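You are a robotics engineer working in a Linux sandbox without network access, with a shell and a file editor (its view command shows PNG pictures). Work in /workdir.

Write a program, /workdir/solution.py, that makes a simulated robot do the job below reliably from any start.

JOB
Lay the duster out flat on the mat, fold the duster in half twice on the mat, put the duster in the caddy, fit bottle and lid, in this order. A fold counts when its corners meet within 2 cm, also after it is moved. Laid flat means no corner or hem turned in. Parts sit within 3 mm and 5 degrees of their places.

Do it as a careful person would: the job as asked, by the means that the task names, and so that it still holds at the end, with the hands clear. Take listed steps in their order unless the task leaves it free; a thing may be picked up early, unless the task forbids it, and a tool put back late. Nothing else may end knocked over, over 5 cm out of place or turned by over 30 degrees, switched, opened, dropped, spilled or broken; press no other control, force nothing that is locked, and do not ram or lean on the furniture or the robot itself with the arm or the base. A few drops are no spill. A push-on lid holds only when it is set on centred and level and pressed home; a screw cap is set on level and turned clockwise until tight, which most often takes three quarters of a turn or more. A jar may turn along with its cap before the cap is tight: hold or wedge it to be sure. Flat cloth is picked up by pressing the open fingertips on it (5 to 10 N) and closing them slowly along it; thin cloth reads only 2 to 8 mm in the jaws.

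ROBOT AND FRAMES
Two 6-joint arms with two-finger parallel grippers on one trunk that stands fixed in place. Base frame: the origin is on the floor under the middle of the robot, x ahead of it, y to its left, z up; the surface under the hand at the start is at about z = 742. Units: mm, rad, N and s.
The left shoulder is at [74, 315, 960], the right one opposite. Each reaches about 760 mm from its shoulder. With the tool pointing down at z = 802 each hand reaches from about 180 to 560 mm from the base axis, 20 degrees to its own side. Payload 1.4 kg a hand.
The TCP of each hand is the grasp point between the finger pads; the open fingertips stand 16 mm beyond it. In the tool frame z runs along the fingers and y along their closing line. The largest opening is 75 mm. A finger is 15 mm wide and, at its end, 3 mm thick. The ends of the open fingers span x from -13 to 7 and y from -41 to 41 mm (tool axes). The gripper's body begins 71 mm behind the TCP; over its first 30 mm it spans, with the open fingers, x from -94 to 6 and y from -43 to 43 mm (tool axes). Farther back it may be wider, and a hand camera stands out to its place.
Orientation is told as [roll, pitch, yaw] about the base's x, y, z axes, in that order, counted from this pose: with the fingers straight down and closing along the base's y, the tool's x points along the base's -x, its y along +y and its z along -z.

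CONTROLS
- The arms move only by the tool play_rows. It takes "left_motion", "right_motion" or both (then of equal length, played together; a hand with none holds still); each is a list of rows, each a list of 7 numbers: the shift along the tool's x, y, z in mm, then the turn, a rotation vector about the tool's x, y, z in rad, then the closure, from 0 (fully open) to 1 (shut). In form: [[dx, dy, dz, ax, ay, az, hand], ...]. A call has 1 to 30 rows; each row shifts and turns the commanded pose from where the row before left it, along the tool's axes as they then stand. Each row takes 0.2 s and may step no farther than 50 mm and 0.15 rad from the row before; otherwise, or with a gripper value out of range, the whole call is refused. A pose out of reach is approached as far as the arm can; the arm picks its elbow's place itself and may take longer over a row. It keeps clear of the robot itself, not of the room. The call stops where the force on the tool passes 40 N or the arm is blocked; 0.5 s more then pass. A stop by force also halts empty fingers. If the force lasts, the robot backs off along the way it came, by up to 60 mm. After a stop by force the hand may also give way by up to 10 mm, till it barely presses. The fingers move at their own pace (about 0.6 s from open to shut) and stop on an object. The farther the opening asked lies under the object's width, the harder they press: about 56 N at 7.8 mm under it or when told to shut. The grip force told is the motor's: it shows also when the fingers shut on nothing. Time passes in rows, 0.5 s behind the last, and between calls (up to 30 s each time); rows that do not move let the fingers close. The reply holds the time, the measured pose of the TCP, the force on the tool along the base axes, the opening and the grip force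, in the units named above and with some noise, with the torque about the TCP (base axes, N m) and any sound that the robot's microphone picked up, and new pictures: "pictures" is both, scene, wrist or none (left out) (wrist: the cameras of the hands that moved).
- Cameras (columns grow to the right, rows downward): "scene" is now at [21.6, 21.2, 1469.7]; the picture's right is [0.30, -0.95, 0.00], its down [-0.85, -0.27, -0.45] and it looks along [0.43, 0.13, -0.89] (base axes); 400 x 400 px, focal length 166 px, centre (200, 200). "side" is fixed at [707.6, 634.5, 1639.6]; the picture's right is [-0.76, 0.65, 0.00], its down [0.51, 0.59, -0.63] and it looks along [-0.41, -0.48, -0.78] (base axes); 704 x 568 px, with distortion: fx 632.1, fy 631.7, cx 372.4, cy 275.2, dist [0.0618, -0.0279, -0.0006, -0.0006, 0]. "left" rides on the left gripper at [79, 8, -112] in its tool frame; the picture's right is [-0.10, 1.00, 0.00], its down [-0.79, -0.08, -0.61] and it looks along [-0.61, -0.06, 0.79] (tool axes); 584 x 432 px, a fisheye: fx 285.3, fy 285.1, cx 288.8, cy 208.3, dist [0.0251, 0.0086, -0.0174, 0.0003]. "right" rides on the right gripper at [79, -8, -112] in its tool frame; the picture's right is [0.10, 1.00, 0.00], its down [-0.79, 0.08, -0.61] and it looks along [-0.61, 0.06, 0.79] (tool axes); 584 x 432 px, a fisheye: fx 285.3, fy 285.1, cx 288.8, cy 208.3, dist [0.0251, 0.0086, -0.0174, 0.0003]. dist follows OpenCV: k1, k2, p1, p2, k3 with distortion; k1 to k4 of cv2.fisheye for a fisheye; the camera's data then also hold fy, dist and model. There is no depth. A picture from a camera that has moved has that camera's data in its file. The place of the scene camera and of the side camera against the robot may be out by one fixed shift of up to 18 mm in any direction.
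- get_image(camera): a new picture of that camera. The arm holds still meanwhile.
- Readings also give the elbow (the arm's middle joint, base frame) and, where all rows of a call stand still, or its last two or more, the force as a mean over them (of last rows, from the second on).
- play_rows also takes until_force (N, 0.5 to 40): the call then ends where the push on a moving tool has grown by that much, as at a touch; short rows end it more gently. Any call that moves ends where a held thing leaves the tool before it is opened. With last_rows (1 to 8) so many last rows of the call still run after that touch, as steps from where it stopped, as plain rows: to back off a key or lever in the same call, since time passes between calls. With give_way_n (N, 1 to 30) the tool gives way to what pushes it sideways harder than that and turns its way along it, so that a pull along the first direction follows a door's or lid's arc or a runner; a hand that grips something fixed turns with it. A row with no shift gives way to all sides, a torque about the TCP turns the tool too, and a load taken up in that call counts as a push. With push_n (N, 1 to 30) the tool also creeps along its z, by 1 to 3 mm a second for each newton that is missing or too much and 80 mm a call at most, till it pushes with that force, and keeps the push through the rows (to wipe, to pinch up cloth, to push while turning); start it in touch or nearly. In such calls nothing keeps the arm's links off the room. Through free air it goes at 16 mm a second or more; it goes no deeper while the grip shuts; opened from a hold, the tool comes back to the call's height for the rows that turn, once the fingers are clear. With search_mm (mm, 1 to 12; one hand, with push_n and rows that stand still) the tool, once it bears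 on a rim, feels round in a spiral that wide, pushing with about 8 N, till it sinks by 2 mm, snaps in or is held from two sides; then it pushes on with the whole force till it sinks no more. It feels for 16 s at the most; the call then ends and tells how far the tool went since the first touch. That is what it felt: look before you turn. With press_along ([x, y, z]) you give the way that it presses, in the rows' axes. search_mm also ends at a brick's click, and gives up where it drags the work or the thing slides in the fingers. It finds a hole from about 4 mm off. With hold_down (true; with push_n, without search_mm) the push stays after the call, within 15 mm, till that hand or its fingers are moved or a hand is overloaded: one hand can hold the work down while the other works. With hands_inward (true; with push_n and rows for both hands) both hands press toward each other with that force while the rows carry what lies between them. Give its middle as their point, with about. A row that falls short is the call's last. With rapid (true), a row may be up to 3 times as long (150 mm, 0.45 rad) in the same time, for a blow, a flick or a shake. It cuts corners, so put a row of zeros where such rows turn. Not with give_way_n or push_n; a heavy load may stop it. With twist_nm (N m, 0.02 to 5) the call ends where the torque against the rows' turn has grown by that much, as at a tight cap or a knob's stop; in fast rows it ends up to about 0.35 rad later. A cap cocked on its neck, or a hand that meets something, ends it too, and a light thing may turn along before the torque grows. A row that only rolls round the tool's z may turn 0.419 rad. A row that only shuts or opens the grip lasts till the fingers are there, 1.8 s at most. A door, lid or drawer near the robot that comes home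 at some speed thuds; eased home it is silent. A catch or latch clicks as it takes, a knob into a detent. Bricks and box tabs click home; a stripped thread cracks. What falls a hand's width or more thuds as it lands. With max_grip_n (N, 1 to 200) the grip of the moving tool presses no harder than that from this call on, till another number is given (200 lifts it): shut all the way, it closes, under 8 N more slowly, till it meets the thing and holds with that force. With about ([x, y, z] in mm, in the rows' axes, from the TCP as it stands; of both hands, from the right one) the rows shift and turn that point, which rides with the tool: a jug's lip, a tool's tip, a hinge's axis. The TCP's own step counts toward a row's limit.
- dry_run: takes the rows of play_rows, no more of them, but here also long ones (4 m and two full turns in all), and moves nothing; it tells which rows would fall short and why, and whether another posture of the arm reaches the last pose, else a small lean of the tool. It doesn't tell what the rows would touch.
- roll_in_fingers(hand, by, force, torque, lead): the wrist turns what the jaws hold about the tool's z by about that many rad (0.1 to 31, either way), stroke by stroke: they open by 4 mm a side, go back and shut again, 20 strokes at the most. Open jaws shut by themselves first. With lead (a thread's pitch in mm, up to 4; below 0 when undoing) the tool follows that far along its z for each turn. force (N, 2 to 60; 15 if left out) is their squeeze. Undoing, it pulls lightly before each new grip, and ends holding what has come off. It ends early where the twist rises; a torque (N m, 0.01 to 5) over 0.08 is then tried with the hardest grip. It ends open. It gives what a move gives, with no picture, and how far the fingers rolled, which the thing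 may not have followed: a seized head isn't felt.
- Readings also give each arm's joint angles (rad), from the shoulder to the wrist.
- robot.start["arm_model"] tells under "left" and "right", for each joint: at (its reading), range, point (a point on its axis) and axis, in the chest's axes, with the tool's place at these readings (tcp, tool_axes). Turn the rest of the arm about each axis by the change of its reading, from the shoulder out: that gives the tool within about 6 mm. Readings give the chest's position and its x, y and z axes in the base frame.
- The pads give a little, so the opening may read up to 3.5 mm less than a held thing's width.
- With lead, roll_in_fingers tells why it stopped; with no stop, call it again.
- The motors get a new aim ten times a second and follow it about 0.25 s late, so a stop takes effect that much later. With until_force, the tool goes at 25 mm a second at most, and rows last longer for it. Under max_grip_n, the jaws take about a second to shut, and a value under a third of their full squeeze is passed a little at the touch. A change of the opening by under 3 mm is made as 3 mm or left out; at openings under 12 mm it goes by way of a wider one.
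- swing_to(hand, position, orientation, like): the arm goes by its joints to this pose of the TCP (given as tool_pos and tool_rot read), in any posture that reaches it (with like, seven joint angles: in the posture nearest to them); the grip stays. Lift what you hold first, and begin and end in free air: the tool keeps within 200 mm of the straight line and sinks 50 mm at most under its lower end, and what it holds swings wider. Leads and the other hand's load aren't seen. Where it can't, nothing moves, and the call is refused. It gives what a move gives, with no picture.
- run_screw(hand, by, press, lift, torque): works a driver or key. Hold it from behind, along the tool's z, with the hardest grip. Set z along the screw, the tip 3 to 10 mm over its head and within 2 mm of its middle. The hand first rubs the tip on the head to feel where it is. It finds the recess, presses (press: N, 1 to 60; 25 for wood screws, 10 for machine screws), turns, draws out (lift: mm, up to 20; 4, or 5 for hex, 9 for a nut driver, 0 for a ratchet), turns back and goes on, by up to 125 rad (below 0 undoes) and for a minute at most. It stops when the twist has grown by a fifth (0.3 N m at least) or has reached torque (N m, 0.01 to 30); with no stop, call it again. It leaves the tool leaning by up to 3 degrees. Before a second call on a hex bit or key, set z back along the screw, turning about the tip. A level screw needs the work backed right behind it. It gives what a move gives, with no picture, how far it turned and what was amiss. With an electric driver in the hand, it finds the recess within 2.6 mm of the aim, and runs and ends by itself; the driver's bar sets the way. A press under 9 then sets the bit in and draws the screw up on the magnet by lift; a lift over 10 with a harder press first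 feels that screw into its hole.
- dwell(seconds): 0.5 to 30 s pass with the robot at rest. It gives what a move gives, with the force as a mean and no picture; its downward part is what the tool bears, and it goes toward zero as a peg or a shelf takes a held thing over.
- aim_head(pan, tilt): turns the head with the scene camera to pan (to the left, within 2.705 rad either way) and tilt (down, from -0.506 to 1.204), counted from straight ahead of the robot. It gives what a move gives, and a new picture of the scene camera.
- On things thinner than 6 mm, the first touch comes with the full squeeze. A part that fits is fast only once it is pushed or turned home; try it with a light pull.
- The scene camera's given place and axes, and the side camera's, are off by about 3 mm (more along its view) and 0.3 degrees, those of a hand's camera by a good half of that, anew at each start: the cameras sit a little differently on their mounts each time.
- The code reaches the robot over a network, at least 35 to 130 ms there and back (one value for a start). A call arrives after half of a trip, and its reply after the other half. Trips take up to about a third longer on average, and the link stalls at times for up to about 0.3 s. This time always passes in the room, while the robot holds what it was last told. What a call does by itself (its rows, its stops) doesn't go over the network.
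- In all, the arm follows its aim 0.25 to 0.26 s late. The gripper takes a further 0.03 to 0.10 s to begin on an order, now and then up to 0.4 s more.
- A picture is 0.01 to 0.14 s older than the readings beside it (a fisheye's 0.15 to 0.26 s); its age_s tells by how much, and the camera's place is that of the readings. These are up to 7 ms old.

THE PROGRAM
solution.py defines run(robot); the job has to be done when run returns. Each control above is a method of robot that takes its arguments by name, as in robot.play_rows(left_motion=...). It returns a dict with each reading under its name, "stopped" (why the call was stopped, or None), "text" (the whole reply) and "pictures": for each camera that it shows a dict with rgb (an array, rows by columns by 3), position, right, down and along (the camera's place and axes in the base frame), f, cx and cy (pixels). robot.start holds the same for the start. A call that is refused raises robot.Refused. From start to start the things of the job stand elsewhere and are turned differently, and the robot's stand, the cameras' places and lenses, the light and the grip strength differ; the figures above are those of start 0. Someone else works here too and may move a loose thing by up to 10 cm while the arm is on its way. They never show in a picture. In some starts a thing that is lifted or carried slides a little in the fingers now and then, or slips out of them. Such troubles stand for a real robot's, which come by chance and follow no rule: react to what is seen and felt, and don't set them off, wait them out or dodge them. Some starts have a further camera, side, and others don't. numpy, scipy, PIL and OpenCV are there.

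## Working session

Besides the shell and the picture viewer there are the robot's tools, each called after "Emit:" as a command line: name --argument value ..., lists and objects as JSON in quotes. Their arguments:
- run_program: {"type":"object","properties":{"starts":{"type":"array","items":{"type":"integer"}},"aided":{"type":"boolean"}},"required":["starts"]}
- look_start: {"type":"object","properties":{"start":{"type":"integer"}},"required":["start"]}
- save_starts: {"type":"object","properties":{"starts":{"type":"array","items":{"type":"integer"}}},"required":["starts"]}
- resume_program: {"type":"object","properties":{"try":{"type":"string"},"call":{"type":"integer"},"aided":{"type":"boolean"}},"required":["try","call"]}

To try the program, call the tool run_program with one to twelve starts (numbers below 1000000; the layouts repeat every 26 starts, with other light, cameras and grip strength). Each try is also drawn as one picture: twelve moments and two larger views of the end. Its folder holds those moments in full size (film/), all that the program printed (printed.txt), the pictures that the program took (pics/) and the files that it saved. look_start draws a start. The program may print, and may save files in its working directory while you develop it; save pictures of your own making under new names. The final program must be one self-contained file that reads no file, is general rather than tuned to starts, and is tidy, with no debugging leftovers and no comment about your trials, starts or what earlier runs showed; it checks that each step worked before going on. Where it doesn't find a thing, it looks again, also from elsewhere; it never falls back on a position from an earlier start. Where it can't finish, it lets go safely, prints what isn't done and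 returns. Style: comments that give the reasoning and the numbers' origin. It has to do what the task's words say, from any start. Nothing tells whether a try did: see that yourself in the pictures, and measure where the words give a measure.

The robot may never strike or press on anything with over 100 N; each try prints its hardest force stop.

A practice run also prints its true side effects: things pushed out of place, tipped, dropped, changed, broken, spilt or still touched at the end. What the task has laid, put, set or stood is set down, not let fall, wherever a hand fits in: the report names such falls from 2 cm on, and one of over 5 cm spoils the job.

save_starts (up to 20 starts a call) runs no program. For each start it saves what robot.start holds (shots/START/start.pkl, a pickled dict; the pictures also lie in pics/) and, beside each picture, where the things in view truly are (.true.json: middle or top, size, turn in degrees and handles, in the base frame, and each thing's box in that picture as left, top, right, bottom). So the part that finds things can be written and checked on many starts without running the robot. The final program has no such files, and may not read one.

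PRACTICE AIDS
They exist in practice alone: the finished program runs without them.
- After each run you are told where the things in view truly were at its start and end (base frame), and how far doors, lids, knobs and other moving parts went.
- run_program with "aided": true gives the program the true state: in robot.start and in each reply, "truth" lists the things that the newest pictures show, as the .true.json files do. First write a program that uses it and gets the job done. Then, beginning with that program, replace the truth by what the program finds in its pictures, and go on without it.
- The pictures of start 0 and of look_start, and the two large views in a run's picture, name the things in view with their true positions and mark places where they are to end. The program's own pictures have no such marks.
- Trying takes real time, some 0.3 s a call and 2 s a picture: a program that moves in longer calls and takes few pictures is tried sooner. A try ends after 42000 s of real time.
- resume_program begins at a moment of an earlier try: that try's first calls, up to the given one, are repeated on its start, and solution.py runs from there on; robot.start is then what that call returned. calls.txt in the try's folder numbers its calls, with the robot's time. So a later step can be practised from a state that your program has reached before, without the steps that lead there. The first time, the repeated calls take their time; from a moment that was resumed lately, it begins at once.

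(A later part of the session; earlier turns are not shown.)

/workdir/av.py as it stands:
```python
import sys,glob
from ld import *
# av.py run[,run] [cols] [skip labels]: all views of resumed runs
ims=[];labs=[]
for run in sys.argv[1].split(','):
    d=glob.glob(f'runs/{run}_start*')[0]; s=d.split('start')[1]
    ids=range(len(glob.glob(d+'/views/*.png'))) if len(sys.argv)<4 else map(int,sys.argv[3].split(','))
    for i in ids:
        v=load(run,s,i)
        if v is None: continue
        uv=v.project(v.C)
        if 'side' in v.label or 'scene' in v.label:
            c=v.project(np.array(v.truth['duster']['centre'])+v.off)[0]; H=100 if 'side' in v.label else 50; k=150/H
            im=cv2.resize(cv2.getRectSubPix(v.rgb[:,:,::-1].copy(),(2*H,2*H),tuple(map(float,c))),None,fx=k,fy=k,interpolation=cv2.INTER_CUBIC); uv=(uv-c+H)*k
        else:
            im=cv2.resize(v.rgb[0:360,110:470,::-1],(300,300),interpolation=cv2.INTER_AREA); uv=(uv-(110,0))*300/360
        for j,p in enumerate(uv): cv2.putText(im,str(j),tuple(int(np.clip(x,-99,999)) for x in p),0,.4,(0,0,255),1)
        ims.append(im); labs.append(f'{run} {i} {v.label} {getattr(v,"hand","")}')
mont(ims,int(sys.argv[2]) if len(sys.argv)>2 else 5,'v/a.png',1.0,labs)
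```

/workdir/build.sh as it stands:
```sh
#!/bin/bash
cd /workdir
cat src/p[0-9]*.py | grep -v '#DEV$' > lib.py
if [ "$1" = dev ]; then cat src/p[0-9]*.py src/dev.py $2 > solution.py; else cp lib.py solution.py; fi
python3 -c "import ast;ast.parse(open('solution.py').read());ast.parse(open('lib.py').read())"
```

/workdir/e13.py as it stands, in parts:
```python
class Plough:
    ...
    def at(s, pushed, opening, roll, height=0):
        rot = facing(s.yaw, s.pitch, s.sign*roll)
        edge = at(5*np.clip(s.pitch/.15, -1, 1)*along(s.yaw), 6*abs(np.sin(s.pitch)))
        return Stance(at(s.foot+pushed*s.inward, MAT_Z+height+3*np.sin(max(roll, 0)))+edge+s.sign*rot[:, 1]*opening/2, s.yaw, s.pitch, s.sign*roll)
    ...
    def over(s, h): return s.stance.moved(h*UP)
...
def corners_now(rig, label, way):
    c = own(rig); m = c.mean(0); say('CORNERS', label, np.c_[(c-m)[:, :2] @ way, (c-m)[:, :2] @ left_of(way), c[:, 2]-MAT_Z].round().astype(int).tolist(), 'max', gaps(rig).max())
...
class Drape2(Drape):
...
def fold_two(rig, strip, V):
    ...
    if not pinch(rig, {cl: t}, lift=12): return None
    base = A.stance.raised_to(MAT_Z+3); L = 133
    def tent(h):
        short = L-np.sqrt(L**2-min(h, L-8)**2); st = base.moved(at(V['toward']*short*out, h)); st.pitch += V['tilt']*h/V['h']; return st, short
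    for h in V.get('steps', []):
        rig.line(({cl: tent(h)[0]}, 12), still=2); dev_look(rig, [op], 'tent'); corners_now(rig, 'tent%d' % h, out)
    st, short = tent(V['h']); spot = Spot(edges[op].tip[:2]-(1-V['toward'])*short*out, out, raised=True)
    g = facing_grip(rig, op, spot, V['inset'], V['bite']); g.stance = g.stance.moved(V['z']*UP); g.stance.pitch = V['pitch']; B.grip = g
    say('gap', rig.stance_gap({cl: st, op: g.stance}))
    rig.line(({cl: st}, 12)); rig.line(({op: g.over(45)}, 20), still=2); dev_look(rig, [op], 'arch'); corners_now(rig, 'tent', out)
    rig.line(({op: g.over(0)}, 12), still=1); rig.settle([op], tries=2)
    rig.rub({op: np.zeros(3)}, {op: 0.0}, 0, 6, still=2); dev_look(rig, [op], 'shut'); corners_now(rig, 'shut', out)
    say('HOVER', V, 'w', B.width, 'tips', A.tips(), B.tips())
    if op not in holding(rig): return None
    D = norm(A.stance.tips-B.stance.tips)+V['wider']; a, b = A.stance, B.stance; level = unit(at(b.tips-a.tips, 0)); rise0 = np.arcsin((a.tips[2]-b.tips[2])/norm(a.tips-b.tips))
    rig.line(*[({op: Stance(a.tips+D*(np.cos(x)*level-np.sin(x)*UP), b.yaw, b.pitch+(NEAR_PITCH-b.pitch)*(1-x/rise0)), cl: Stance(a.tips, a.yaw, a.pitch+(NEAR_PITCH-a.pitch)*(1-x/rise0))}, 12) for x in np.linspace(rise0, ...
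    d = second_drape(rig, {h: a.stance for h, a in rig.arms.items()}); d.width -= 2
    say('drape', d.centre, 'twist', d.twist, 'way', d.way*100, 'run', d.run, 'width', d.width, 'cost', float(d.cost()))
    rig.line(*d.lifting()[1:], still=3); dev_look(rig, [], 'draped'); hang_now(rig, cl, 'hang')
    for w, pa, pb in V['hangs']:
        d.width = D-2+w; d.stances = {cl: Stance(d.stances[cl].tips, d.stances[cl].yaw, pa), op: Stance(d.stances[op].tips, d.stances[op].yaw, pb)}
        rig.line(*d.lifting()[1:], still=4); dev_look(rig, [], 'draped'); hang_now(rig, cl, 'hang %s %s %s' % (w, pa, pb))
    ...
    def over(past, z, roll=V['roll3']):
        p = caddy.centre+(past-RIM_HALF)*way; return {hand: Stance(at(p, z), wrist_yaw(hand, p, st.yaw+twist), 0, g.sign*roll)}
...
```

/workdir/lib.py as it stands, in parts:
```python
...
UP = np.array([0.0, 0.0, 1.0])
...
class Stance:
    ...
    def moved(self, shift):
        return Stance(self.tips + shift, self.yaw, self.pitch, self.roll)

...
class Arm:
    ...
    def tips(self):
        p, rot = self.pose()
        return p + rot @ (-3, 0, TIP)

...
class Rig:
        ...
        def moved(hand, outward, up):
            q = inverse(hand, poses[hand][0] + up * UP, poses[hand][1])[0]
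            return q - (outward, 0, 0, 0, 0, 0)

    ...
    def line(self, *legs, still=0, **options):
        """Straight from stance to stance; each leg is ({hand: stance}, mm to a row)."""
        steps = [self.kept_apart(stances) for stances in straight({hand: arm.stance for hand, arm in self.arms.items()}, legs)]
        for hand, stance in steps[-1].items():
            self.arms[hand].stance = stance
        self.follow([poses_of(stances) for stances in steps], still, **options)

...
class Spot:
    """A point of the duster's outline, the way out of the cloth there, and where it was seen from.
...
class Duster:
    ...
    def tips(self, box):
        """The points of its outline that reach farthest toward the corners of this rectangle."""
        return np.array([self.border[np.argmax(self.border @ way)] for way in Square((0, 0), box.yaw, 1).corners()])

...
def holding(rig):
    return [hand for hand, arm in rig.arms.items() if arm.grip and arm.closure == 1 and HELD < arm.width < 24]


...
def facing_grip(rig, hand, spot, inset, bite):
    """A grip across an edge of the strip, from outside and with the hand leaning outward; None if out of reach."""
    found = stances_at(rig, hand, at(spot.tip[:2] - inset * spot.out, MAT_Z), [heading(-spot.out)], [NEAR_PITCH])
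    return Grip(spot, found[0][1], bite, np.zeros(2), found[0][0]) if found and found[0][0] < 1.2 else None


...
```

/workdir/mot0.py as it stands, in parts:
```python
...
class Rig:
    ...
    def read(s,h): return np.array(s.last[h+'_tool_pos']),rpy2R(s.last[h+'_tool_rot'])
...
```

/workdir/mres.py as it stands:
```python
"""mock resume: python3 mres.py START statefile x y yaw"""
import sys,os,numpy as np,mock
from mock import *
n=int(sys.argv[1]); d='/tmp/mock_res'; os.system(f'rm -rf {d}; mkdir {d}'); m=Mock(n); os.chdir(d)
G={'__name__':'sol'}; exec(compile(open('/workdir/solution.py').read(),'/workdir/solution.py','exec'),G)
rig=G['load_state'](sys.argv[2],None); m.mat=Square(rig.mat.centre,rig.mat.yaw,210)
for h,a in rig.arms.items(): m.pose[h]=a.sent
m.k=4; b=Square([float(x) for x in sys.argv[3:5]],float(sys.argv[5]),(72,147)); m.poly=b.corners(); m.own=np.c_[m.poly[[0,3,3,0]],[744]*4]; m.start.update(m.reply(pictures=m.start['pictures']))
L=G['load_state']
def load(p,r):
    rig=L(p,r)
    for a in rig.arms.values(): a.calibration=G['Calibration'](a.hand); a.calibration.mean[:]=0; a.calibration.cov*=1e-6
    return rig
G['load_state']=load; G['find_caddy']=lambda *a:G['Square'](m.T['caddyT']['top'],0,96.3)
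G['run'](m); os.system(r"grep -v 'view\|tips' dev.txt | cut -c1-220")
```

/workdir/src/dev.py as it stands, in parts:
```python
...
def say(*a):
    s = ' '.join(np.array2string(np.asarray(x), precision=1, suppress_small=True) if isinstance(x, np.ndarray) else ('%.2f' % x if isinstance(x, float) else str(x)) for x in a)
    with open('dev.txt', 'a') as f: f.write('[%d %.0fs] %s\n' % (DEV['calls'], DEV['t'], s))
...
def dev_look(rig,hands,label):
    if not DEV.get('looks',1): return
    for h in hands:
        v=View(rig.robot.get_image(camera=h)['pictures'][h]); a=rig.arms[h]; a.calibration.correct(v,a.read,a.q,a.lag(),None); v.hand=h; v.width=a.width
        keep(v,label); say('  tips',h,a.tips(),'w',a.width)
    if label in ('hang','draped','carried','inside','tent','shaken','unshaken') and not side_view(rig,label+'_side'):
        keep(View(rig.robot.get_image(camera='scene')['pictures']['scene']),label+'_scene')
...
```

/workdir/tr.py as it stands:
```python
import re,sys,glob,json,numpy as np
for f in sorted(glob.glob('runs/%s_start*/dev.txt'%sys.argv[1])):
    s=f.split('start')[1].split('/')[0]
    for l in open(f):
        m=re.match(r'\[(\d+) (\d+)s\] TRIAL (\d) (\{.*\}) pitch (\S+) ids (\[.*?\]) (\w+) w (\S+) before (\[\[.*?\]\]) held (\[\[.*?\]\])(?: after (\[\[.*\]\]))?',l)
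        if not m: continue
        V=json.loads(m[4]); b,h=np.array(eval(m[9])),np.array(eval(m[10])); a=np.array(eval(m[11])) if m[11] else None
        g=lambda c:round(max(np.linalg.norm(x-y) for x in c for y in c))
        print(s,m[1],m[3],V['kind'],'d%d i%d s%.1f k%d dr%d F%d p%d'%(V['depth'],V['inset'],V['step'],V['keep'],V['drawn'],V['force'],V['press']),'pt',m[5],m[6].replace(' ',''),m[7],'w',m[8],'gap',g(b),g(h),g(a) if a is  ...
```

Emit:
resume_program --try "014_start45" --call 122 --aided true

```text
start 45: the program ran to its end; ended at 309 s after 38 calls; force stops 0; side effects: none; picture: runs/022_start45/film.png
truly, at the start (base frame, mm): duster middle [392.0, -75.0, 768.0], its own corners [[390.0, -62.0, 749.0], [429.0, -136.0, 743.0], [384.0, -26.0, 785.0], [393.0, 32.0, 743.0]], 17% lying open; mat top [380.0, -50.0, 742.0], turned -90.0 degrees; caddy top [340.0, -395.0, 744.0], turned -90.0 degrees; polish bottle middle [385.0, 191.0, 792.0], turned -104.0 degrees; caddy lid middle [412.0, 375.0, 760.0], turned 144.0 degrees; caddy middle [364.0, -395.0, 767.0], turned -90.0 degrees
truly, at the end (base frame, mm): duster middle [395.0, -58.0, 748.0], its own corners [[522.0, -56.0, 743.0], [487.0, -48.0, 765.0], [390.0, 60.0, 743.0], [404.0, 43.0, 743.0]], 36% lying open; mat top [380.0, -50.0, 742.0], turned -90.0 degrees; caddy top [340.0, -395.0, 744.0], turned -90.0 degrees; polish bottle middle [385.0, 191.0, 792.0], turned -104.0 degrees; caddy lid middle [412.0, 375.0, 760.0], turned 144.0 degrees; caddy middle [364.0, -395.0, 767.0], turned -90.0 degrees; leaflet middle [751.0, -157.0, 873.0], turned -94.0 degrees
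```

```bash
cd /workdir && cat > lr.sh <<'EOF'
#!/bin/bash
# last N resumed runs
for d in $(ls -d runs/0* | tail -${1:-1}); do echo $d; grep -v 'view\|  tips\|PINCH\|DONE\|gap [0-9]' $d/dev.txt | sed "s/{'.*}//" | cut -c1-230; done; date
EOF
chmod +x lr.sh; ./lr.sh; python3 av.py 022 5
```

```text
runs/022_start45
[0 255s] VAR 0 Tue Dec 29 10:20:45 2026
[9 268s] lifted [2.8]
[12 272s] CORNERS tent [[-9, 133, 1], [8, -132, 9], [13, -131, 10], [-12, 130, 4]] max 266.38
[15 276s] CORNERS shut [[-13, 127, 1], [9, -126, 9], [17, -123, 10], [-13, 122, 3]] max 253.68
[15 276s] HOVER  w 9.00 tips [412.3 -93.9 827.6] [376.1 -30.2 760.9]
[16 279s] drape [370. -30.] twist 0.00 way [-86.7 -49.8] run 240 width 100.10 cost 0.43
[18 281s] HANG hang D 99.14 102.10 pitch 0.62 0.61 F 0.33 0.43 w 2.80 9.00 out,side,z [[-128, 37, -164], [-96, -54, -163], [30, -11, -113], [-4, 26, -123]] max 171.89
[20 283s] HANG hang 10 0.6 0.6 D 98.95 112.10 pitch 0.62 0.61 F 4.10 -7.44 w 2.80 9.00 out,side,z [[-130, 35, -163], [-100, -49, -162], [29, -12, -113], [-5, 25, -123]] max 173.32
[22 285s] HANG hang 20 0.6 0.6 D 98.20 122.10 pitch 0.63 0.63 F 5.69 -8.61 w 2.80 9.00 out,side,z [[-129, 35, -166], [-100, -46, -166], [29, -11, -113], [-5, 25, -123]] max 173.71
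[24 287s] HANG hang 20 0.6 0.35 D 103.83 122.10 pitch 0.62 0.40 F 3.87 6.17 w 2.80 2.50 out,side,z [[-130, 35, -169], [-98, -41, -168], [30, -1, -117], [-6, 15, -127]] max 171.81
[26 290s] HANG hang 20 0.75 0.2 D 103.88 122.10 pitch 0.76 0.25 F 2.04 7.36 w 2.80 2.50 out,side,z [[-132, 35, -169], [-100, -44, -169], [35, -1, -112], [-2, 11, -129]] max 179.87
[28 292s] HANG hang 30 0.75 0.2 D 103.70 132.10 pitch 0.79 0.25 F 3.47 -8.50 w 2.80 2.50 out,side,z [[-133, 34, -163], [-100, -44, -163], [32, -1, -112], [-6, 12, -128]] max 176.62
[30 294s] HANG hang 30 0.55 0.3 D 104.80 132.10 pitch 0.60 0.35 F -0.73 -8.80 w 2.80 2.50 out,side,z [[-133, 35, -166], [-107, -37, -165], [27, 1, -115], [-8, 11, -127]] max 171.87
[33 304s] HANG laid D 101.87 132.10 pitch 0.59 0.35 F 1.45 4.09 w 2.80 2.50 out,side,z [[-153, -170, -16], [-122, -153, 6], [32, -115, -15], [-7, -117, -15]] max 192.52
[38 309s] CORNERS free [[-34, 84, 1], [-8, 59, 23], [23, -82, 1], [19, -61, 1]] max 175.73
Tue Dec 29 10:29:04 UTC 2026
```

View /workdir/v/a.png

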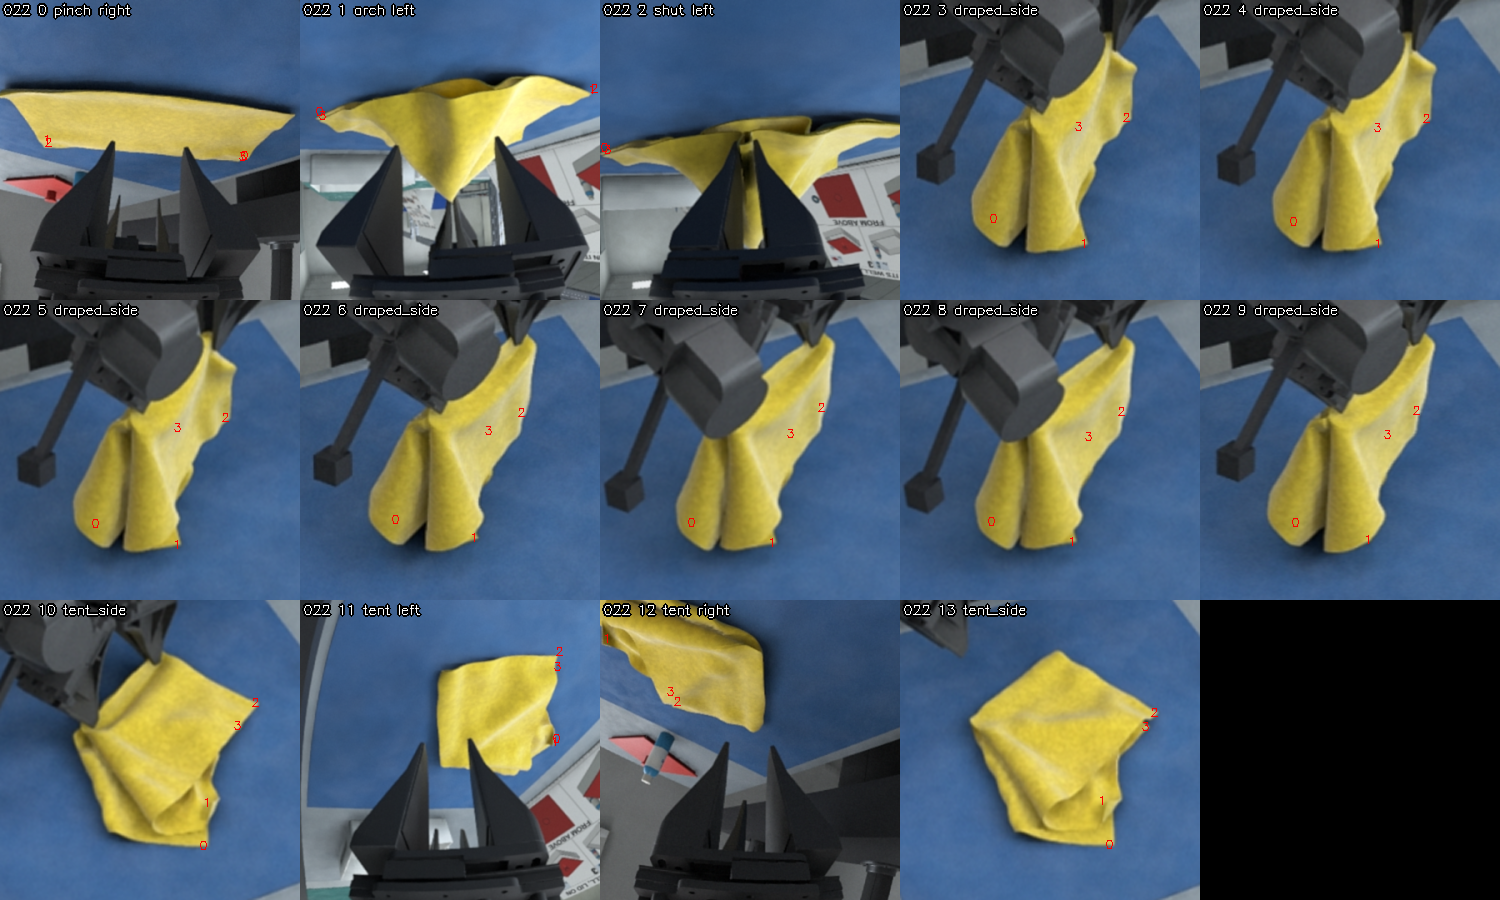

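```bash
cd /workdir && python3 - <<'EOF'
s=open('e13.py').read()
a=s.index("    def tent(h):"); b=s.index("    say('gap', rig.stance_gap")
s=s[:a]+'''    def edge_spot(h, drag):
        return Spot(base.tips[:2]+(np.sqrt(L**2-max(h-15, 0)**2)-drag)*out, out, raised=True)
    for h, drag in V['steps']:
        st = base.moved(at(-drag*out, h)); spot = edge_spot(h, drag)
        g = facing_grip(rig, op, spot, V['inset'], V['bite']); g.stance = g.stance.moved(V['z']*UP); g.stance.pitch = V['pitch']
        rig.line(({cl: st, op: g.over(50)}, 12), still=2); dev_look(rig, [op], 'tent'); corners_now(rig, 'tent %d %d' % (h, drag), out)
    B.grip = g
'''+s[b:]
s=s.replace("    rig.line(({cl: st}, 12)); rig.line(({op: g.over(45)}, 20), still=2); dev_look(rig, [op], 'arch'); corners_now(rig, 'tent', out)\n","")
s=s.replace("    if op not in holding(rig): return None","    if not 3 < B.width < 7: return None")
import re
s=re.sub(r"\nVARS = .*","\nVARS = [({**P, 'steps': [(60, 0), (60, 25), (60, 50), (60, 80)], 'inset': 18, 'z': 13, 'pitch': .7, 'hangs': [(12, .6, .6), (12, .6, .35), (12, .75, .2), (15, .55, .3)]}, T)]",s)
open('e13.py','w').write(s)
EOF
./build.sh dev e13.py; rm -rf q; mkdir q; python3 mres.py 19 /workdir/runs/014_start45/state_1_122.pkl 391 -55 -1.05 2>&1 | grep -v 'CORN' | tail -14 | cut -c1-120; rm -rf q; mkdir q
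```

```text
[0 0s] VAR 0 Tue Dec 29 10:30:59 2026
[7 9s] PINCH right Spot [ 426.8 -117.7  744. ] q 0.00 angle 0.00 own 0 203.85 bite 44.00 draw 0.00 cost 0.48 yaw 119 pit
[9 12s] lifted [4.6]
[21 19s] gap 37.30
[27 27s] drape [400. -30.] twist 0.00 way [-86.7 -49.8] run 240 width 110.29 cost 0.54
[29 29s] HANG hang D 110.13 112.29 pitch 0.60 0.62 F 0.00 0.00 w 4.60 4.60 out,side,z [[94, 146, -177], [96, -148, -177]
[31 31s] HANG hang 12 0.6 0.6 D 126.29 124.29 pitch 0.61 0.61 F 0.00 0.00 w 4.60 4.60 out,side,z [[85, 146, -168], [85, 
[33 34s] HANG hang 12 0.6 0.35 D 124.62 124.29 pitch 0.61 0.34 F 0.00 0.00 w 4.60 4.60 out,side,z [[87, 144, -159], [86,
[35 36s] HANG hang 12 0.75 0.2 D 121.98 124.29 pitch 0.77 0.23 F 0.00 0.00 w 4.60 4.60 out,side,z [[79, 148, -159], [93,
[37 38s] HANG hang 15 0.55 0.3 D 130.07 127.29 pitch 0.52 0.31 F 0.00 0.00 w 4.60 4.60 out,side,z [[92, 141, -168], [77,
[40 49s] HANG laid D 135.70 127.29 pitch 0.55 0.28 F 0.00 0.00 w 4.60 4.60 out,side,z [[-16, 112, -2], [-18, -182, -2], 
[45 52s] DONE Tue Dec 29 10:31:03 2026
```

Emit:
resume_program --try "014_start45" --call 122 --aided true

```text
start 45: the program ran to its end; ended at 282 s after 26 calls; force stops 0; side effects: lc duster is still touched; picture: runs/023_start45/film.png
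truly, at the start (base frame, mm): duster middle [392.0, -75.0, 768.0], its own corners [[390.0, -62.0, 749.0], [429.0, -136.0, 743.0], [384.0, -26.0, 785.0], [393.0, 32.0, 743.0]], 17% lying open; mat top [380.0, -50.0, 742.0], turned -90.0 degrees; caddy top [340.0, -395.0, 744.0], turned -90.0 degrees; polish bottle middle [385.0, 191.0, 792.0], turned -104.0 degrees; caddy lid middle [412.0, 375.0, 760.0], turned 144.0 degrees; caddy middle [364.0, -395.0, 767.0], turned -90.0 degrees
truly, at the end (base frame, mm): duster middle [435.0, -140.0, 760.0], its own corners [[304.0, -153.0, 743.0], [491.0, -22.0, 751.0], [486.0, -18.0, 752.0], [308.0, -155.0, 746.0]], 37% lying open; mat top [380.0, -50.0, 742.0], turned -90.0 degrees; caddy top [340.0, -395.0, 744.0], turned -90.0 degrees; polish bottle middle [385.0, 191.0, 792.0], turned -104.0 degrees; caddy lid middle [412.0, 375.0, 760.0], turned 144.0 degrees; caddy middle [364.0, -395.0, 767.0], turned -90.0 degrees; leaflet middle [751.0, -157.0, 873.0], turned -94.0 degrees
```

```bash
cd /workdir && ./lr.sh; python3 av.py 023 5
```

```text
runs/023_start45
[0 255s] VAR 0 Tue Dec 29 10:31:30 2026
[9 268s] lifted [2.8]
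[12 270s] CORNERS tent 60 0 [[-9, 140, 1], [7, -138, 9], [14, -137, 10], [-12, 136, 3]] max 278.31
[15 272s] CORNERS tent 60 25 [[-14, 128, 1], [13, -127, 9], [18, -126, 10], [-17, 125, 3]] max 256.57
[18 274s] CORNERS tent 60 50 [[-11, 120, 1], [10, -120, 9], [16, -118, 10], [-15, 118, 3]] max 240.66
[21 275s] CORNERS tent 60 80 [[-11, 114, 1], [10, -114, 9], [16, -112, 10], [-15, 112, 3]] max 229.03
[26 282s] CORNERS shut [[-11, 114, 1], [10, -114, 9], [16, -111, 10], [-15, 111, 4]] max 228.46
[26 282s] HOVER  w 2.20 tips [ 456.  -170.4  807.4] [407.9 -83.2 759.2]
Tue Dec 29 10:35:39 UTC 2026
```

View /workdir/v/a.png

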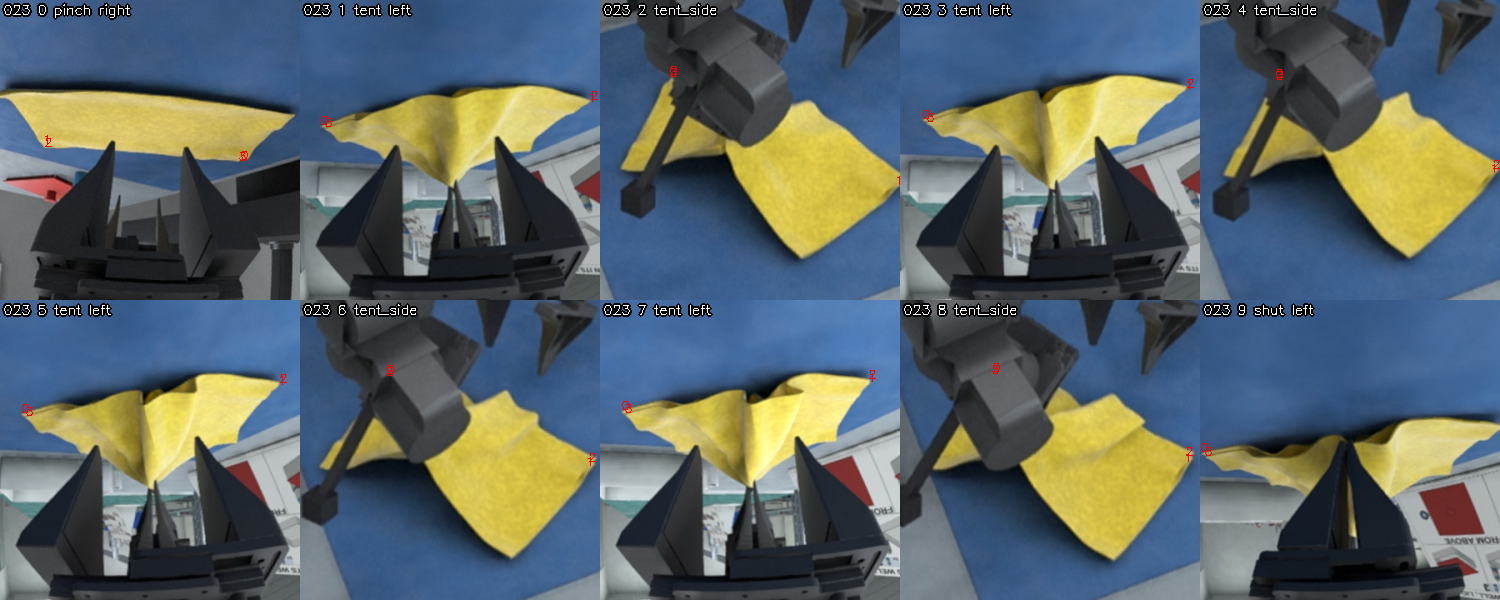

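```bash
cd /workdir; cat e10.py | cut -c1-260; cat hv.py | head -20
```

```text
def stack_grips(rig, hand, spot, out, inward, V, pitches=PITCHES, facing=False):
    kind, depth, inset = V['kind'], V['depth'], V['inset']
    diag = unit(out - inward)
    if kind == 'S':
        offset, closing, bite, draw, face = -depth*diag, left_of(diag), min(2*depth+18, 75), 0, -diag
    elif kind == 'T':
        offset, closing, bite, draw, face = inset*inward - 26*out, -out, 44, 1, inward
    else:
        if kind == 'L': out, inward = -inward, -out
        if kind == 'D': out, inset = diag, 0
        clear = 4 if kind == 'D' else 8
        bite = min(depth+clear, 75); offset, closing, draw, face = inset*inward + (clear-bite/2)*out, -out, 1, inward
    yaws = [heading(face)] if facing else heading(closing) + np.array([-.5, .5])*np.pi
    gs = []
    for more, st in stances_at(rig, hand, at(spot.tip[:2]+offset, MAT_Z), yaws, pitches):
        if abs(along(st.yaw) @ closing) > .25: continue
        g = Grip(spot if isinstance(spot, Corner) else None, st, bite, draw*bite/2*closing, more, V['step']/2 if kind not in 'ST' else 0)
        if not V['keep']: g.step = 0
        g.full = draw*bite/2*closing
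        if not V['drawn']: g.draw *= 0
        g.tip = spot.tip; gs.append(g)
    return gs
def variant(rng, layers, kinds='EEEEEESSSLD'):
    kind = rng.choice(list(kinds))
    return dict(kind=str(kind), depth=int(rng.choice([18, 24, 28] if kind == 'S' else [36, 48, 48, 62])), inset=int(rng.choice([10, 20])),
                step=float(rng.choice([0, 1.2, 2.4])*layers), keep=int(rng.random() < .5), drawn=int(rng.random() < .8), force=float(rng.choice([3, 7])), press=int(rng.random() < .35))
def snap(rig, hand, label):
    dev_look(rig, [hand], label); return own(rig)
def release(rig, hands, press=0):
    if press: return let_go(rig, hands, 12)
    arms = {h: rig.arms[h] for h in hands}; w = {h: min(a.grip.bite+12, OPENING) for h, a in arms.items()}
    rig.rub({h: -a.grip.shift(a.stance)*w[h]/a.grip.bite for h, a in arms.items()}, w, 0, 7); rise(rig, hands)
def union_tip(c, out, inward):
    return (c[:, :2] @ out).max()*out + (c[:, :2] @ inward).min()*inward
def trial(rig, hand, ids, out, inward, V, keep_hold=False):
    c0 = own(rig)[ids]; spot = Spot(union_tip(c0, out, inward), unit(out-inward))
    gs = [g for g in stack_grips(rig, hand, spot, out, inward, V, V['pitches'], V['pitches'][0] > .3) if grips_gap(rig, {hand: g}) > 0]
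    if not gs: say('no stance', V['kind']); return None
    g = gs[0] if 'twist' not in V else min(gs, key=lambda g: g.cost + 2*max(abs(wrap(g.stance.yaw+V['twist'])-.1)-1.6, 0))
    got = pinch(rig, {hand: g}, V['force'], lift=45); w = rig.arms[hand].width
    c1 = snap(rig, hand, 'held'); loc = lambda c: np.c_[(c[:, :2]-spot.tip[:2]) @ out, (c[:, :2]-spot.tip[:2]) @ inward, c[:, 2]-MAT_Z]
    ok = bool(got) and (c1[ids, 2] > MAT_Z+28).all()
    txt = ['TRIAL', len(ids), json.dumps({k: v for k, v in V.items() if k != 'pitches'}), 'pitch %.1f' % g.stance.pitch, 'ids', list(map(int, ids)), 'OK' if ok else 'BAD', 'w', w, 'before', loc(c0).round().astype(int).tolist(), 'held', loc(c1[ids]).round().ast
    if ok and keep_hold: say(*txt); return True
    if got:
        rig.line(({hand: Stance(g.shut().tips+(3+len(ids)/2)*UP*(not V['press']), g.stance.yaw, g.stance.pitch)}, 10), still=1); release(rig, [hand], V['press'])
    else: rise(rig, [hand])
    say(*txt, 'after', loc(snap(rig, hand, 'after')[ids]).round().astype(int).tolist())
    return bool(ok) and not keep_hold
def look_fold(rig, centre, way, half):
    d = survey(rig, SIDE, Square(centre, 0, half), 360); box = d.rectangle(way); dev_fold(rig, d, box, box.outside(d.border)); return d, box
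def end_ids(rig, strip, end):
    return np.argsort(-end*(own(rig)[:, :2] @ strip.axes[1]))[:2]
def strip_trials(rig, strip, rng, n):
    hand = 'right' if strip.axes[0][1] > 0 else 'left'; park(rig, [OTHER[hand]]); res = []
    for k in range(n):
        ends = [(norm(np.diff(own(rig)[end_ids(rig, strip, e)], axis=0)), e) for e in (1, -1)]
        good = [e for gap_, e in ends if gap_ < 16]
        if not good: break
        e = good[(k//2) % len(good)]
        V = variant(rng, 2); V['pitches'] = [.5] if V['kind'] in 'ES' and rng.random() < .55 else PITCHES
        r = trial(rig, hand, end_ids(rig, strip, e), e*strip.axes[1], strip.axes[0], V)
        if r is None: V['pitches'] = PITCHES; r = trial(rig, hand, end_ids(rig, strip, e), e*strip.axes[1], strip.axes[0], V)
        res.append((V, r))
    return res
def corner_near(duster, place, out):
    near = [c for c in duster.corners if norm(c.tip[:2]-place) < 22 and c.out @ out > .7]
    return min(near, key=lambda c: norm(c.tip[:2]-place)) if near else Spot(place, out)
class Doubling:
    def __init__(s, rig, grips, way, end, length):
        s.rig, s.way, s.end, s.length = rig, way, end, length
        s.base = {h: Stance(g.shut().tips, g.stance.yaw, g.stance.pitch) for h, g in grips.items()}
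        s.hem = np.mean([g.tip[:2] for g in grips.values()], axis=0); s.depth = DUSTER-length
    def at(s, place, height):
        return {h: st.moved(at(place+s.depth*s.way-s.hem, 0)).raised_to(MAT_Z+height).eased(h) for h, st in s.base.items()}
    def out(s):
        first, L = s.hem-s.depth*s.way, s.length
        return [(s.at(first-15*s.way, 110), 20), (s.at((first+s.end+60*s.way)/2-10*s.way, 215), 26), (s.at(s.end+65*s.way, L+22), 26), (s.at(s.end-20*s.way, L-35), 22),
                (s.at(s.end-205*s.way, L-148), 22), (s.at(s.end-165*s.way, L-160), 14)]
    def back(s, end):
        R = s.length-DUSTER/2
        return [(s.at(end+(-DUSTER/2+a*R)*s.way, b*R+6), st) for a, b, st in ((.35, .74, 16), (.71, .5, 14), (.92, .2, 10), (1, 0, 6))]
    def cost(s):
        cost = 0
        for st, _ in s.out()[2:5]+s.back(s.end)[-1:]:
            leans = [x.lean(h) for h, x in st.items()]
            if None in leans or min(body_gap(h, inverse(h, *x.leant(h, l))[0]) for (h, x), l in zip(st.items(), leans)) < 0: return np.inf
            cost += sum(leans)*(1 if st['left'].tips[2] < 800 else .3)+max(-s.rig.stance_gap(st), 0)/10+sum(abs(wrap(x.yaw-s.base[h].yaw)) for h, x in st.items())
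        return cost
def plan_doubling(rig, duster, strip, V, Vc, quiet=False):
    closed = 'left' if strip.axes[0][1] > 0 else 'right'; op = OTHER[closed]; best = np.inf, None, None
    for e in (1, -1):
        out = e*strip.axes[1]
        spots = {h: (corner_near(duster, strip.place((sd*strip.half[0], e*strip.half[1])), unit(out+sd*strip.axes[0])), -sd*strip.axes[0]) for h, sd in ((closed, 1), (op, -1))}
        for po, pc in sorted(product((.2, .35, .5, .65), (.35, .5, .65, .8)), key=lambda p: 1.4*p[0]+p[1]):
            gs = {h: stack_grips(rig, h, spots[h][0], out, spots[h][1], v, [p], True)[:1] for h, v, p in ((op, V, po), (closed, Vc, pc))}
            if not all(gs.values()): continue
            gs = {h: g[0] for h, g in gs.items()}
            if grips_gap(rig, gs) < 4: continue
            length = DUSTER-np.mean([g.overhang(out) if g.spot else (g.tip-g.shut().tips)[:2] @ out for g in gs.values()])
            for wish in product((350, 390, 430), (-40, 10, 60)):
                ext = 74*np.abs(left_of(out))+100*np.abs(out)
                d = Doubling(rig, gs, out, rig.floor.nearest(wish, ext+14)+74*out, length)
                best = min(best, (sum(g.cost for g in gs.values())+d.cost()+.001*norm(d.end-74*out-(400, -20)), gs, d), key=lambda b: b[0])
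            break
    if best[1] is None: raise Failed('no plan for doubling')
    if not quiet: say('DOUBLING cost', float(best[0]), 'way', best[2].way*100, 'end', best[2].end, 'length', float(best[2].length), 'pitches', [g.stance.pitch for g in best[1].values()], 'open', op)
    return best[1], best[2], op
def double(rig, duster, strip, V, Vc, first):
    grips, d, op = plan_doubling(rig, duster, strip, V, Vc); e = np.sign(d.way @ strip.axes[1]); ids = end_ids(rig, strip, e); far = end_ids(rig, strip, -e); c0 = own(rig)
    if first:
        got = pinch(rig, {OTHER[op]: grips[OTHER[op]]}, V['force'], lift=first)
        got += pinch(rig, {op: grips[op]}, V['force'], lift=40)
    else: got = pinch(rig, grips, V['force'], lift=40)
    c1 = snap(rig, op, 'held'); ok = len(got) == 2 and (c1[ids, 2] > MAT_Z+24).all()
    say('PAIR', json.dumps(V), Vc['kind'], 'first', first, 'ids', ids.tolist(), 'OK' if ok else 'BAD', 'w', [rig.arms[h].width for h in (op, OTHER[op])], 'gap0', norm(np.diff(c0[ids], axis=0)), 'held', (c1[ids]-at(grips[op].tip, MAT_Z)).round().tolist())
    if not ok:
        if got: rig.line(({h: d.base[h].moved(4*UP) for h in got}, 10), still=1); release(rig, got, 0)
        rise(rig, SIDE); return None
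    legs = d.out(); rig.line(*legs[:3], still=1); dev_look(rig, [], 'draped')
    if len(holding(rig)) < 2: raise Failed('slipped')
    rig.line(*legs[3:], still=3)
    views = [rig.look(h) for h in SIDE]; dev_look(rig, [], 'tent')
    side = grips[op].tip[:2]-d.hem; want = d.end+side; true = own(rig)[far, :2].mean(0); seen = []
    for v in views:
        cs = [c for c in Sighting(v, want, 110).corners if c.out @ unit(d.way+unit(side)) > .75 and norm(c.tip[:2]-want) < 60]
        seen += [c.tip[:2] for c in sorted(cs, key=lambda c: norm(c.tip[:2]-want))[:1]]
    say('TAIL true-want', np.array([(true-want) @ d.way, (true-want) @ unit(side)]), 'pair', (own(rig)[far]-at(true, MAT_Z)).round().tolist(), 'seen-true', [(x-true).round().tolist() for x in seen])
    rig.line(*d.back(true-side), still=1); rig.settle(SIDE, tries=2); dev_look(rig, [op], 'laid')
    release(rig, SIDE, 0)
    c = snap(rig, op, 'after'); say('DOUBLED', np.c_[(c[:, :2]-true) @ d.way, (c[:, :2]-true) @ unit(side), c[:, 2]-MAT_Z][[*ids, *far]].round().tolist(), 'max', gaps(rig).max())
    return true-side-74*d.way, d.way
class NoCorners: corners = []
def fold_options(rig, choices, slants):
    plans = []
    for slant in slants:
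        extent = DUSTER / 2 * np.abs([np.sin(slant), np.cos(slant)]) + DUSTER / 4 * np.abs([np.cos(slant), np.sin(slant)])
        for wish in ((410, 10), (410, 70), (445, 10), (445, 70)):
            centre = rig.floor.nearest(wish, extent + 12)
            for left, right, side in product(choices["left"], choices["right"], (-1, 1)):
                drape = Drape(rig, {"left": left.stance, "right": right.stance}, centre, rig.floor.yaw + slant, side)
                plans.append((left.cost+right.cost+drape.cost()+1.5*abs(abs(slant)-1.57)+.3*(drape.way[1] < 0), {"left": left, "right": right}, drape))
    best = np.inf, None, None; V = dict(kind='E', depth=48, inset=12, step=2.4, keep=0, drawn=1, force=6.)
    for cost, grips, drape in sorted(plans, key=lambda p: p[0])[:12]:
        if cost+.7 > best[0]: break
        try: g, d, _ = plan_doubling(rig, NoCorners, Square(drape.centre, heading(drape.way), (72, 147)), V, dict(V, inset=14), True)
        except Failed: continue
        best = min(best, (cost+sum(x.cost for x in g.values())+d.cost(), grips, drape), key=lambda b: b[0])
    return best[1:] if best[1] else min(plans, key=lambda p: p[0])[1:]
def plan_first_fold(rig, box):
    choices = {}
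    for hand, side in SIDE.items():
        spot = Spot(box.place((0, side * box.half[1])), side * box.axes[1])
        grips = grips_at(rig, hand, spot, -15 * spot.out, box.axes[0], FOLD_BITE)
        choices[hand] = [next(g for g in grips if np.sign(g.stance.yaw) == way) for way in {np.sign(g.stance.yaw) for g in grips}]
    if not all(choices.values()): raise Failed('hems out of reach')
    return fold_options(rig, choices, (1.0, 1.15, 1.3, 1.45, -1.25, -1.4))
def redrape(rig, duster, strip):
    grips = {}
    for h, e in zip(SIDE, (1, -1) if strip.axes[1][1] > 0 else (-1, 1)):
        grips[h] = grips_at(rig, h, Spot(strip.place((strip.half[0], e*strip.half[1])), e*strip.axes[1], raised=True), -15*e*strip.axes[1]-17*strip.axes[0], strip.axes[0], 44)[0]
    if grips_gap(rig, grips) < -5: raise Failed('no room for redrape')
    if len(pinch(rig, grips)) < 2: raise Failed('no hold for redrape')
    st = {h: a.stance for h, a in rig.arms.items()}; slant = TwoHands(st).line-np.pi/2
    d = Drape(rig, st, rig.floor.nearest(strip.centre, 160), slant, np.sign(along(slant) @ strip.axes[0])); d.perform(); return d
def carry(rig, way, lead, twist):
    hand, caddy = 'right', rig.caddy; st = rig.arms[hand].stance; g = rig.arms[hand].grip
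    end = caddy.centre+(104-(g.tip-g.shut().tips)[:2] @ lead)*way+np.zeros(2)
    run = unit(way+.25*min([*caddy.axes, *-caddy.axes], key=lambda a: a[1]))
    def over(back, z):
        p = end-back*run; return {hand: Stance(at(p, z), wrist_yaw(hand, p, st.yaw+twist))}
    rig.line((over(290, 800), 16), (over(215, 828), 16), still=1); dev_look(rig, [], 'carried')
    if hand not in holding(rig): raise Failed('slipped')
    rig.line((over(90, 828), 16), still=1); dev_look(rig, [], 'carried')
    rig.line((over(35, 800), 14), (over(0, 754), 10), still=1); dev_look(rig, [hand], 'inside')
    rig.rub({hand: -g.shift(rig.arms[hand].stance)*.7}, {hand: .7*g.bite}, 0, 5); rig.arms[hand].grip = None
    rig.line((rig.shifted([hand], 25*UP), 8), (rig.shifted([hand], 120*UP), 20))
def run(robot):
    global json; import json
    robot = Spy(robot); rig = Rig(robot); DEV['limit'] = 760; i = DEV['var'] % 12; rng = np.random.default_rng(DEV['var']); DEV['excess'] = DEV['stray'] = 20
    try:
        calibrate(rig); DEV['rig'] = rig; take_stock(rig); opener = Opener(rig); work = work_square(rig); stage = 'open'; tested = i % 2; res = []; tries = 0
        for _ in range(80):
            try:
                if stage == 'open':
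                    duster = survey(rig, SIDE, Square(work.centre, work.yaw, work.half+30))
                    if duster is None or rig.mat.outside(duster.centre) > 0: fetch(rig); continue
                    dev_round(rig, duster)
                    if opener.is_done(duster) or (DEV['t'] > 330 and duster.spread > .955):
                        drape = fold_once(rig, duster); drape.perform(); stage = 'strip'; centre, way = drape.centre, drape.way; opener = Opener(rig)
                    else: opener.step(duster)
                elif stage == 'strip':
                    duster, strip = look_fold(rig, centre, way, 175); centre, way = strip.centre, strip.axes[0]; save_state(rig, '1_%d' % DEV['calls'])
                    eg = [norm(np.diff(own(rig)[end_ids(rig, strip, e)], axis=0)) for e in (1, -1)]
                    if not .42 < duster.spread < .58 or max(eg) > 60: stage = 'open'
                    elif max(eg) > 17 and tries >= 0: tries = -1; drape = redrape(rig, duster, strip); centre, way = drape.centre, drape.way
                    elif not tested or (tries >= 4 and tries % 3 == 1): tested = 1; tries = max(tries, 0)+(tries > 0); res += strip_trials(rig, strip, rng, 8)
                    else:
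                        good = [V for V, r in res if r and V['kind'] in 'ES']
                        V = dict(good[rng.integers(len(good))]) if good and tries < 2 else variant(rng, 2, 'EEES') if tries > 0 else dict(kind='ES'[i == 5 or i == 11], depth=[48, 24][i == 5 or i == 11], inset=12, step=2.4, keep=0, drawn=1, force=6.)
                        V.pop('pitches', 0); V['drawn'] = 1; tries = max(tries, 0)+1
                        Vc = dict(V, kind='T', inset=12) if V['kind'] == 'S' or (i//2+tries) % 2 else dict(V, inset=14)
                        r = double(rig, duster, strip, V, Vc, first=25*(rng.random() < .25))
                        if r: centre, way = r; stage = 'packet'
                elif stage == 'packet':
                    duster, box = look_fold(rig, centre, way, 110); centre = box.centre; save_state(rig, '2_%d' % DEV['calls'])
                    if gaps(rig).max() > 50: stage = 'open'; continue
                    park(rig, ['left']); locate_caddy(rig); c = own(rig)[:, :2].mean(0)
                    ax = [a*np.sign(a @ (c-box.centre)) for a in box.axes]; lead = unit(ax[0]+ax[1])
                    ways = [unit(sx*rig.caddy.axes[0]+sy*rig.caddy.axes[1]) for sx in (1, -1) for sy in (1, -1)]; ways = [w for w in ways if w[1] < 0]
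                    def wcost(w):
                        x = rig.caddy.centre[0]-200*w[0]*.8
                        return abs(wrap(heading(w)-heading(lead)))+max(x-520, 290-x, 0)/40
                    cway = min(ways, key=wcost); twist = wrap(heading(cway)-heading(lead))
                    for k in range(5):
                        V = variant(rng, 4, 'EESSLD'); V['pitches'] = PITCHES; V['twist'] = round(twist, 2)
                        if trial(rig, 'right', np.arange(4), ax[0], -ax[1], V, keep_hold=True):
                            carry(rig, cway, lead, twist); lies_in_caddy(rig, box.axes[0]); say('DONE duster', gaps(rig).max()); stage = 'parts'; break
                        if gaps(rig).max() > 45: break
                else:
                    for part in (Bottle, Lid): fit_part(rig, part); say('DONE', part.name)
                    break
            except Failed as e:
                say('FAILED', e); retreat(rig)
                if stage == 'parts': break
                if stage == 'strip': tries += 1
            except (IndexError, AttributeError, TypeError, ValueError):
                import traceback; say('CRASH', traceback.format_exc()); retreat(rig); stage = 'open'
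    except TimeUp: say('TIME UP')
import sys
from ld import *
# hv.py run half s:i ... : crops around the duster in raw views
run=sys.argv[1]; half=int(sys.argv[2]); ims=[];labs=[]
for a in sys.argv[3:]:
    s,i=a.split(':'); v=load(run,s,int(i))
    if v is None: continue
    C=np.array(v.truth['duster']['own_corners']); uv=v.project(C); c=uv.mean(0).astype(int)
    im=cv2.copyMakeBorder(v.rgb[:,:,::-1],200,200,200,200,cv2.BORDER_CONSTANT); im=im[c[1]+200-half:c[1]+200+half,c[0]+200-half:c[0]+200+half]
    k=450/(2*half); im=cv2.resize(im,(450,450),interpolation=cv2.INTER_CUBIC)
    for j,p in enumerate(uv): cv2.putText(im,str(j),tuple(int(x) for x in (p-c+half)*k),0,.5,(0,0,255),1)
    ims.append(im); labs.append(a+' '+v.label)
mont(ims,4,'v/a.png',1.0,labs)
```

```bash
cd /workdir && python3 tr.py 015 | cut -c1-220
```

```text
50 160 2 S d28 i20 s4.8 k0 dr0 F7 p0 pt 0.5 [2,1] OK w 2.40 gap 5 21 24 b [[0,0,5],[-3,1,1]] hz [59, 44] a [[-20,-11,11],[0,-1,1]]
50 173 2 L d36 i10 s2.4 k0 dr1 F3 p1 pt 0.7 [0,3] BAD w 2.40 gap 3 57 13 b [[0,0,2],[-1,1,5]] hz [1, 52] a [[6,14,2],[-4,20,8]]
50 185 2 D d36 i20 s2.4 k1 dr1 F3 p0 pt 0.8 [0,3] OK w 2.40 gap 13 13 13 b [[0,0,2],[-10,6,8]] hz [38, 48] a [[-9,1,19],[-18,2,28]]
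50 196 2 L d62 i20 s4.8 k1 dr1 F3 p0 pt 0.7 [0,3] OK w 3.80 gap 13 22 19 b [[0,0,19],[-9,1,28]] hz [55, 66] a [[17,28,4],[4,25,17]]
50 368 4 E d36 i20 s4.8 k1 dr1 F7 p1 pt -0.0 [0,1,2,3] BAD w 3.10 gap 33 80 31 b [[-18,0,1],[-8,23,23],[-19,18,16],[0,22,3]] hz [1, 73, 62, 51] a [[-13,0,2],[-16,20,26],[-22,22,20],[-17,29,4]]
50 376 4 S d28 i20 s4.8 k1 dr0 F7 p0 pt -0.0 [0,1,2,3] OK w 3.80 gap 31 39  b [[0,0,2],[-3,20,26],[-9,22,20],[-4,29,4]] hz [56, 81, 60, 51] a 
52 198 2 D d48 i10 s2.4 k0 dr1 F3 p0 pt -0.0 [3,0] OK w 1.90 gap 12 25 22 b [[0,10,1],[-3,0,7]] hz [51, 75] a [[-4,9,10],[-12,-1,28]]
```

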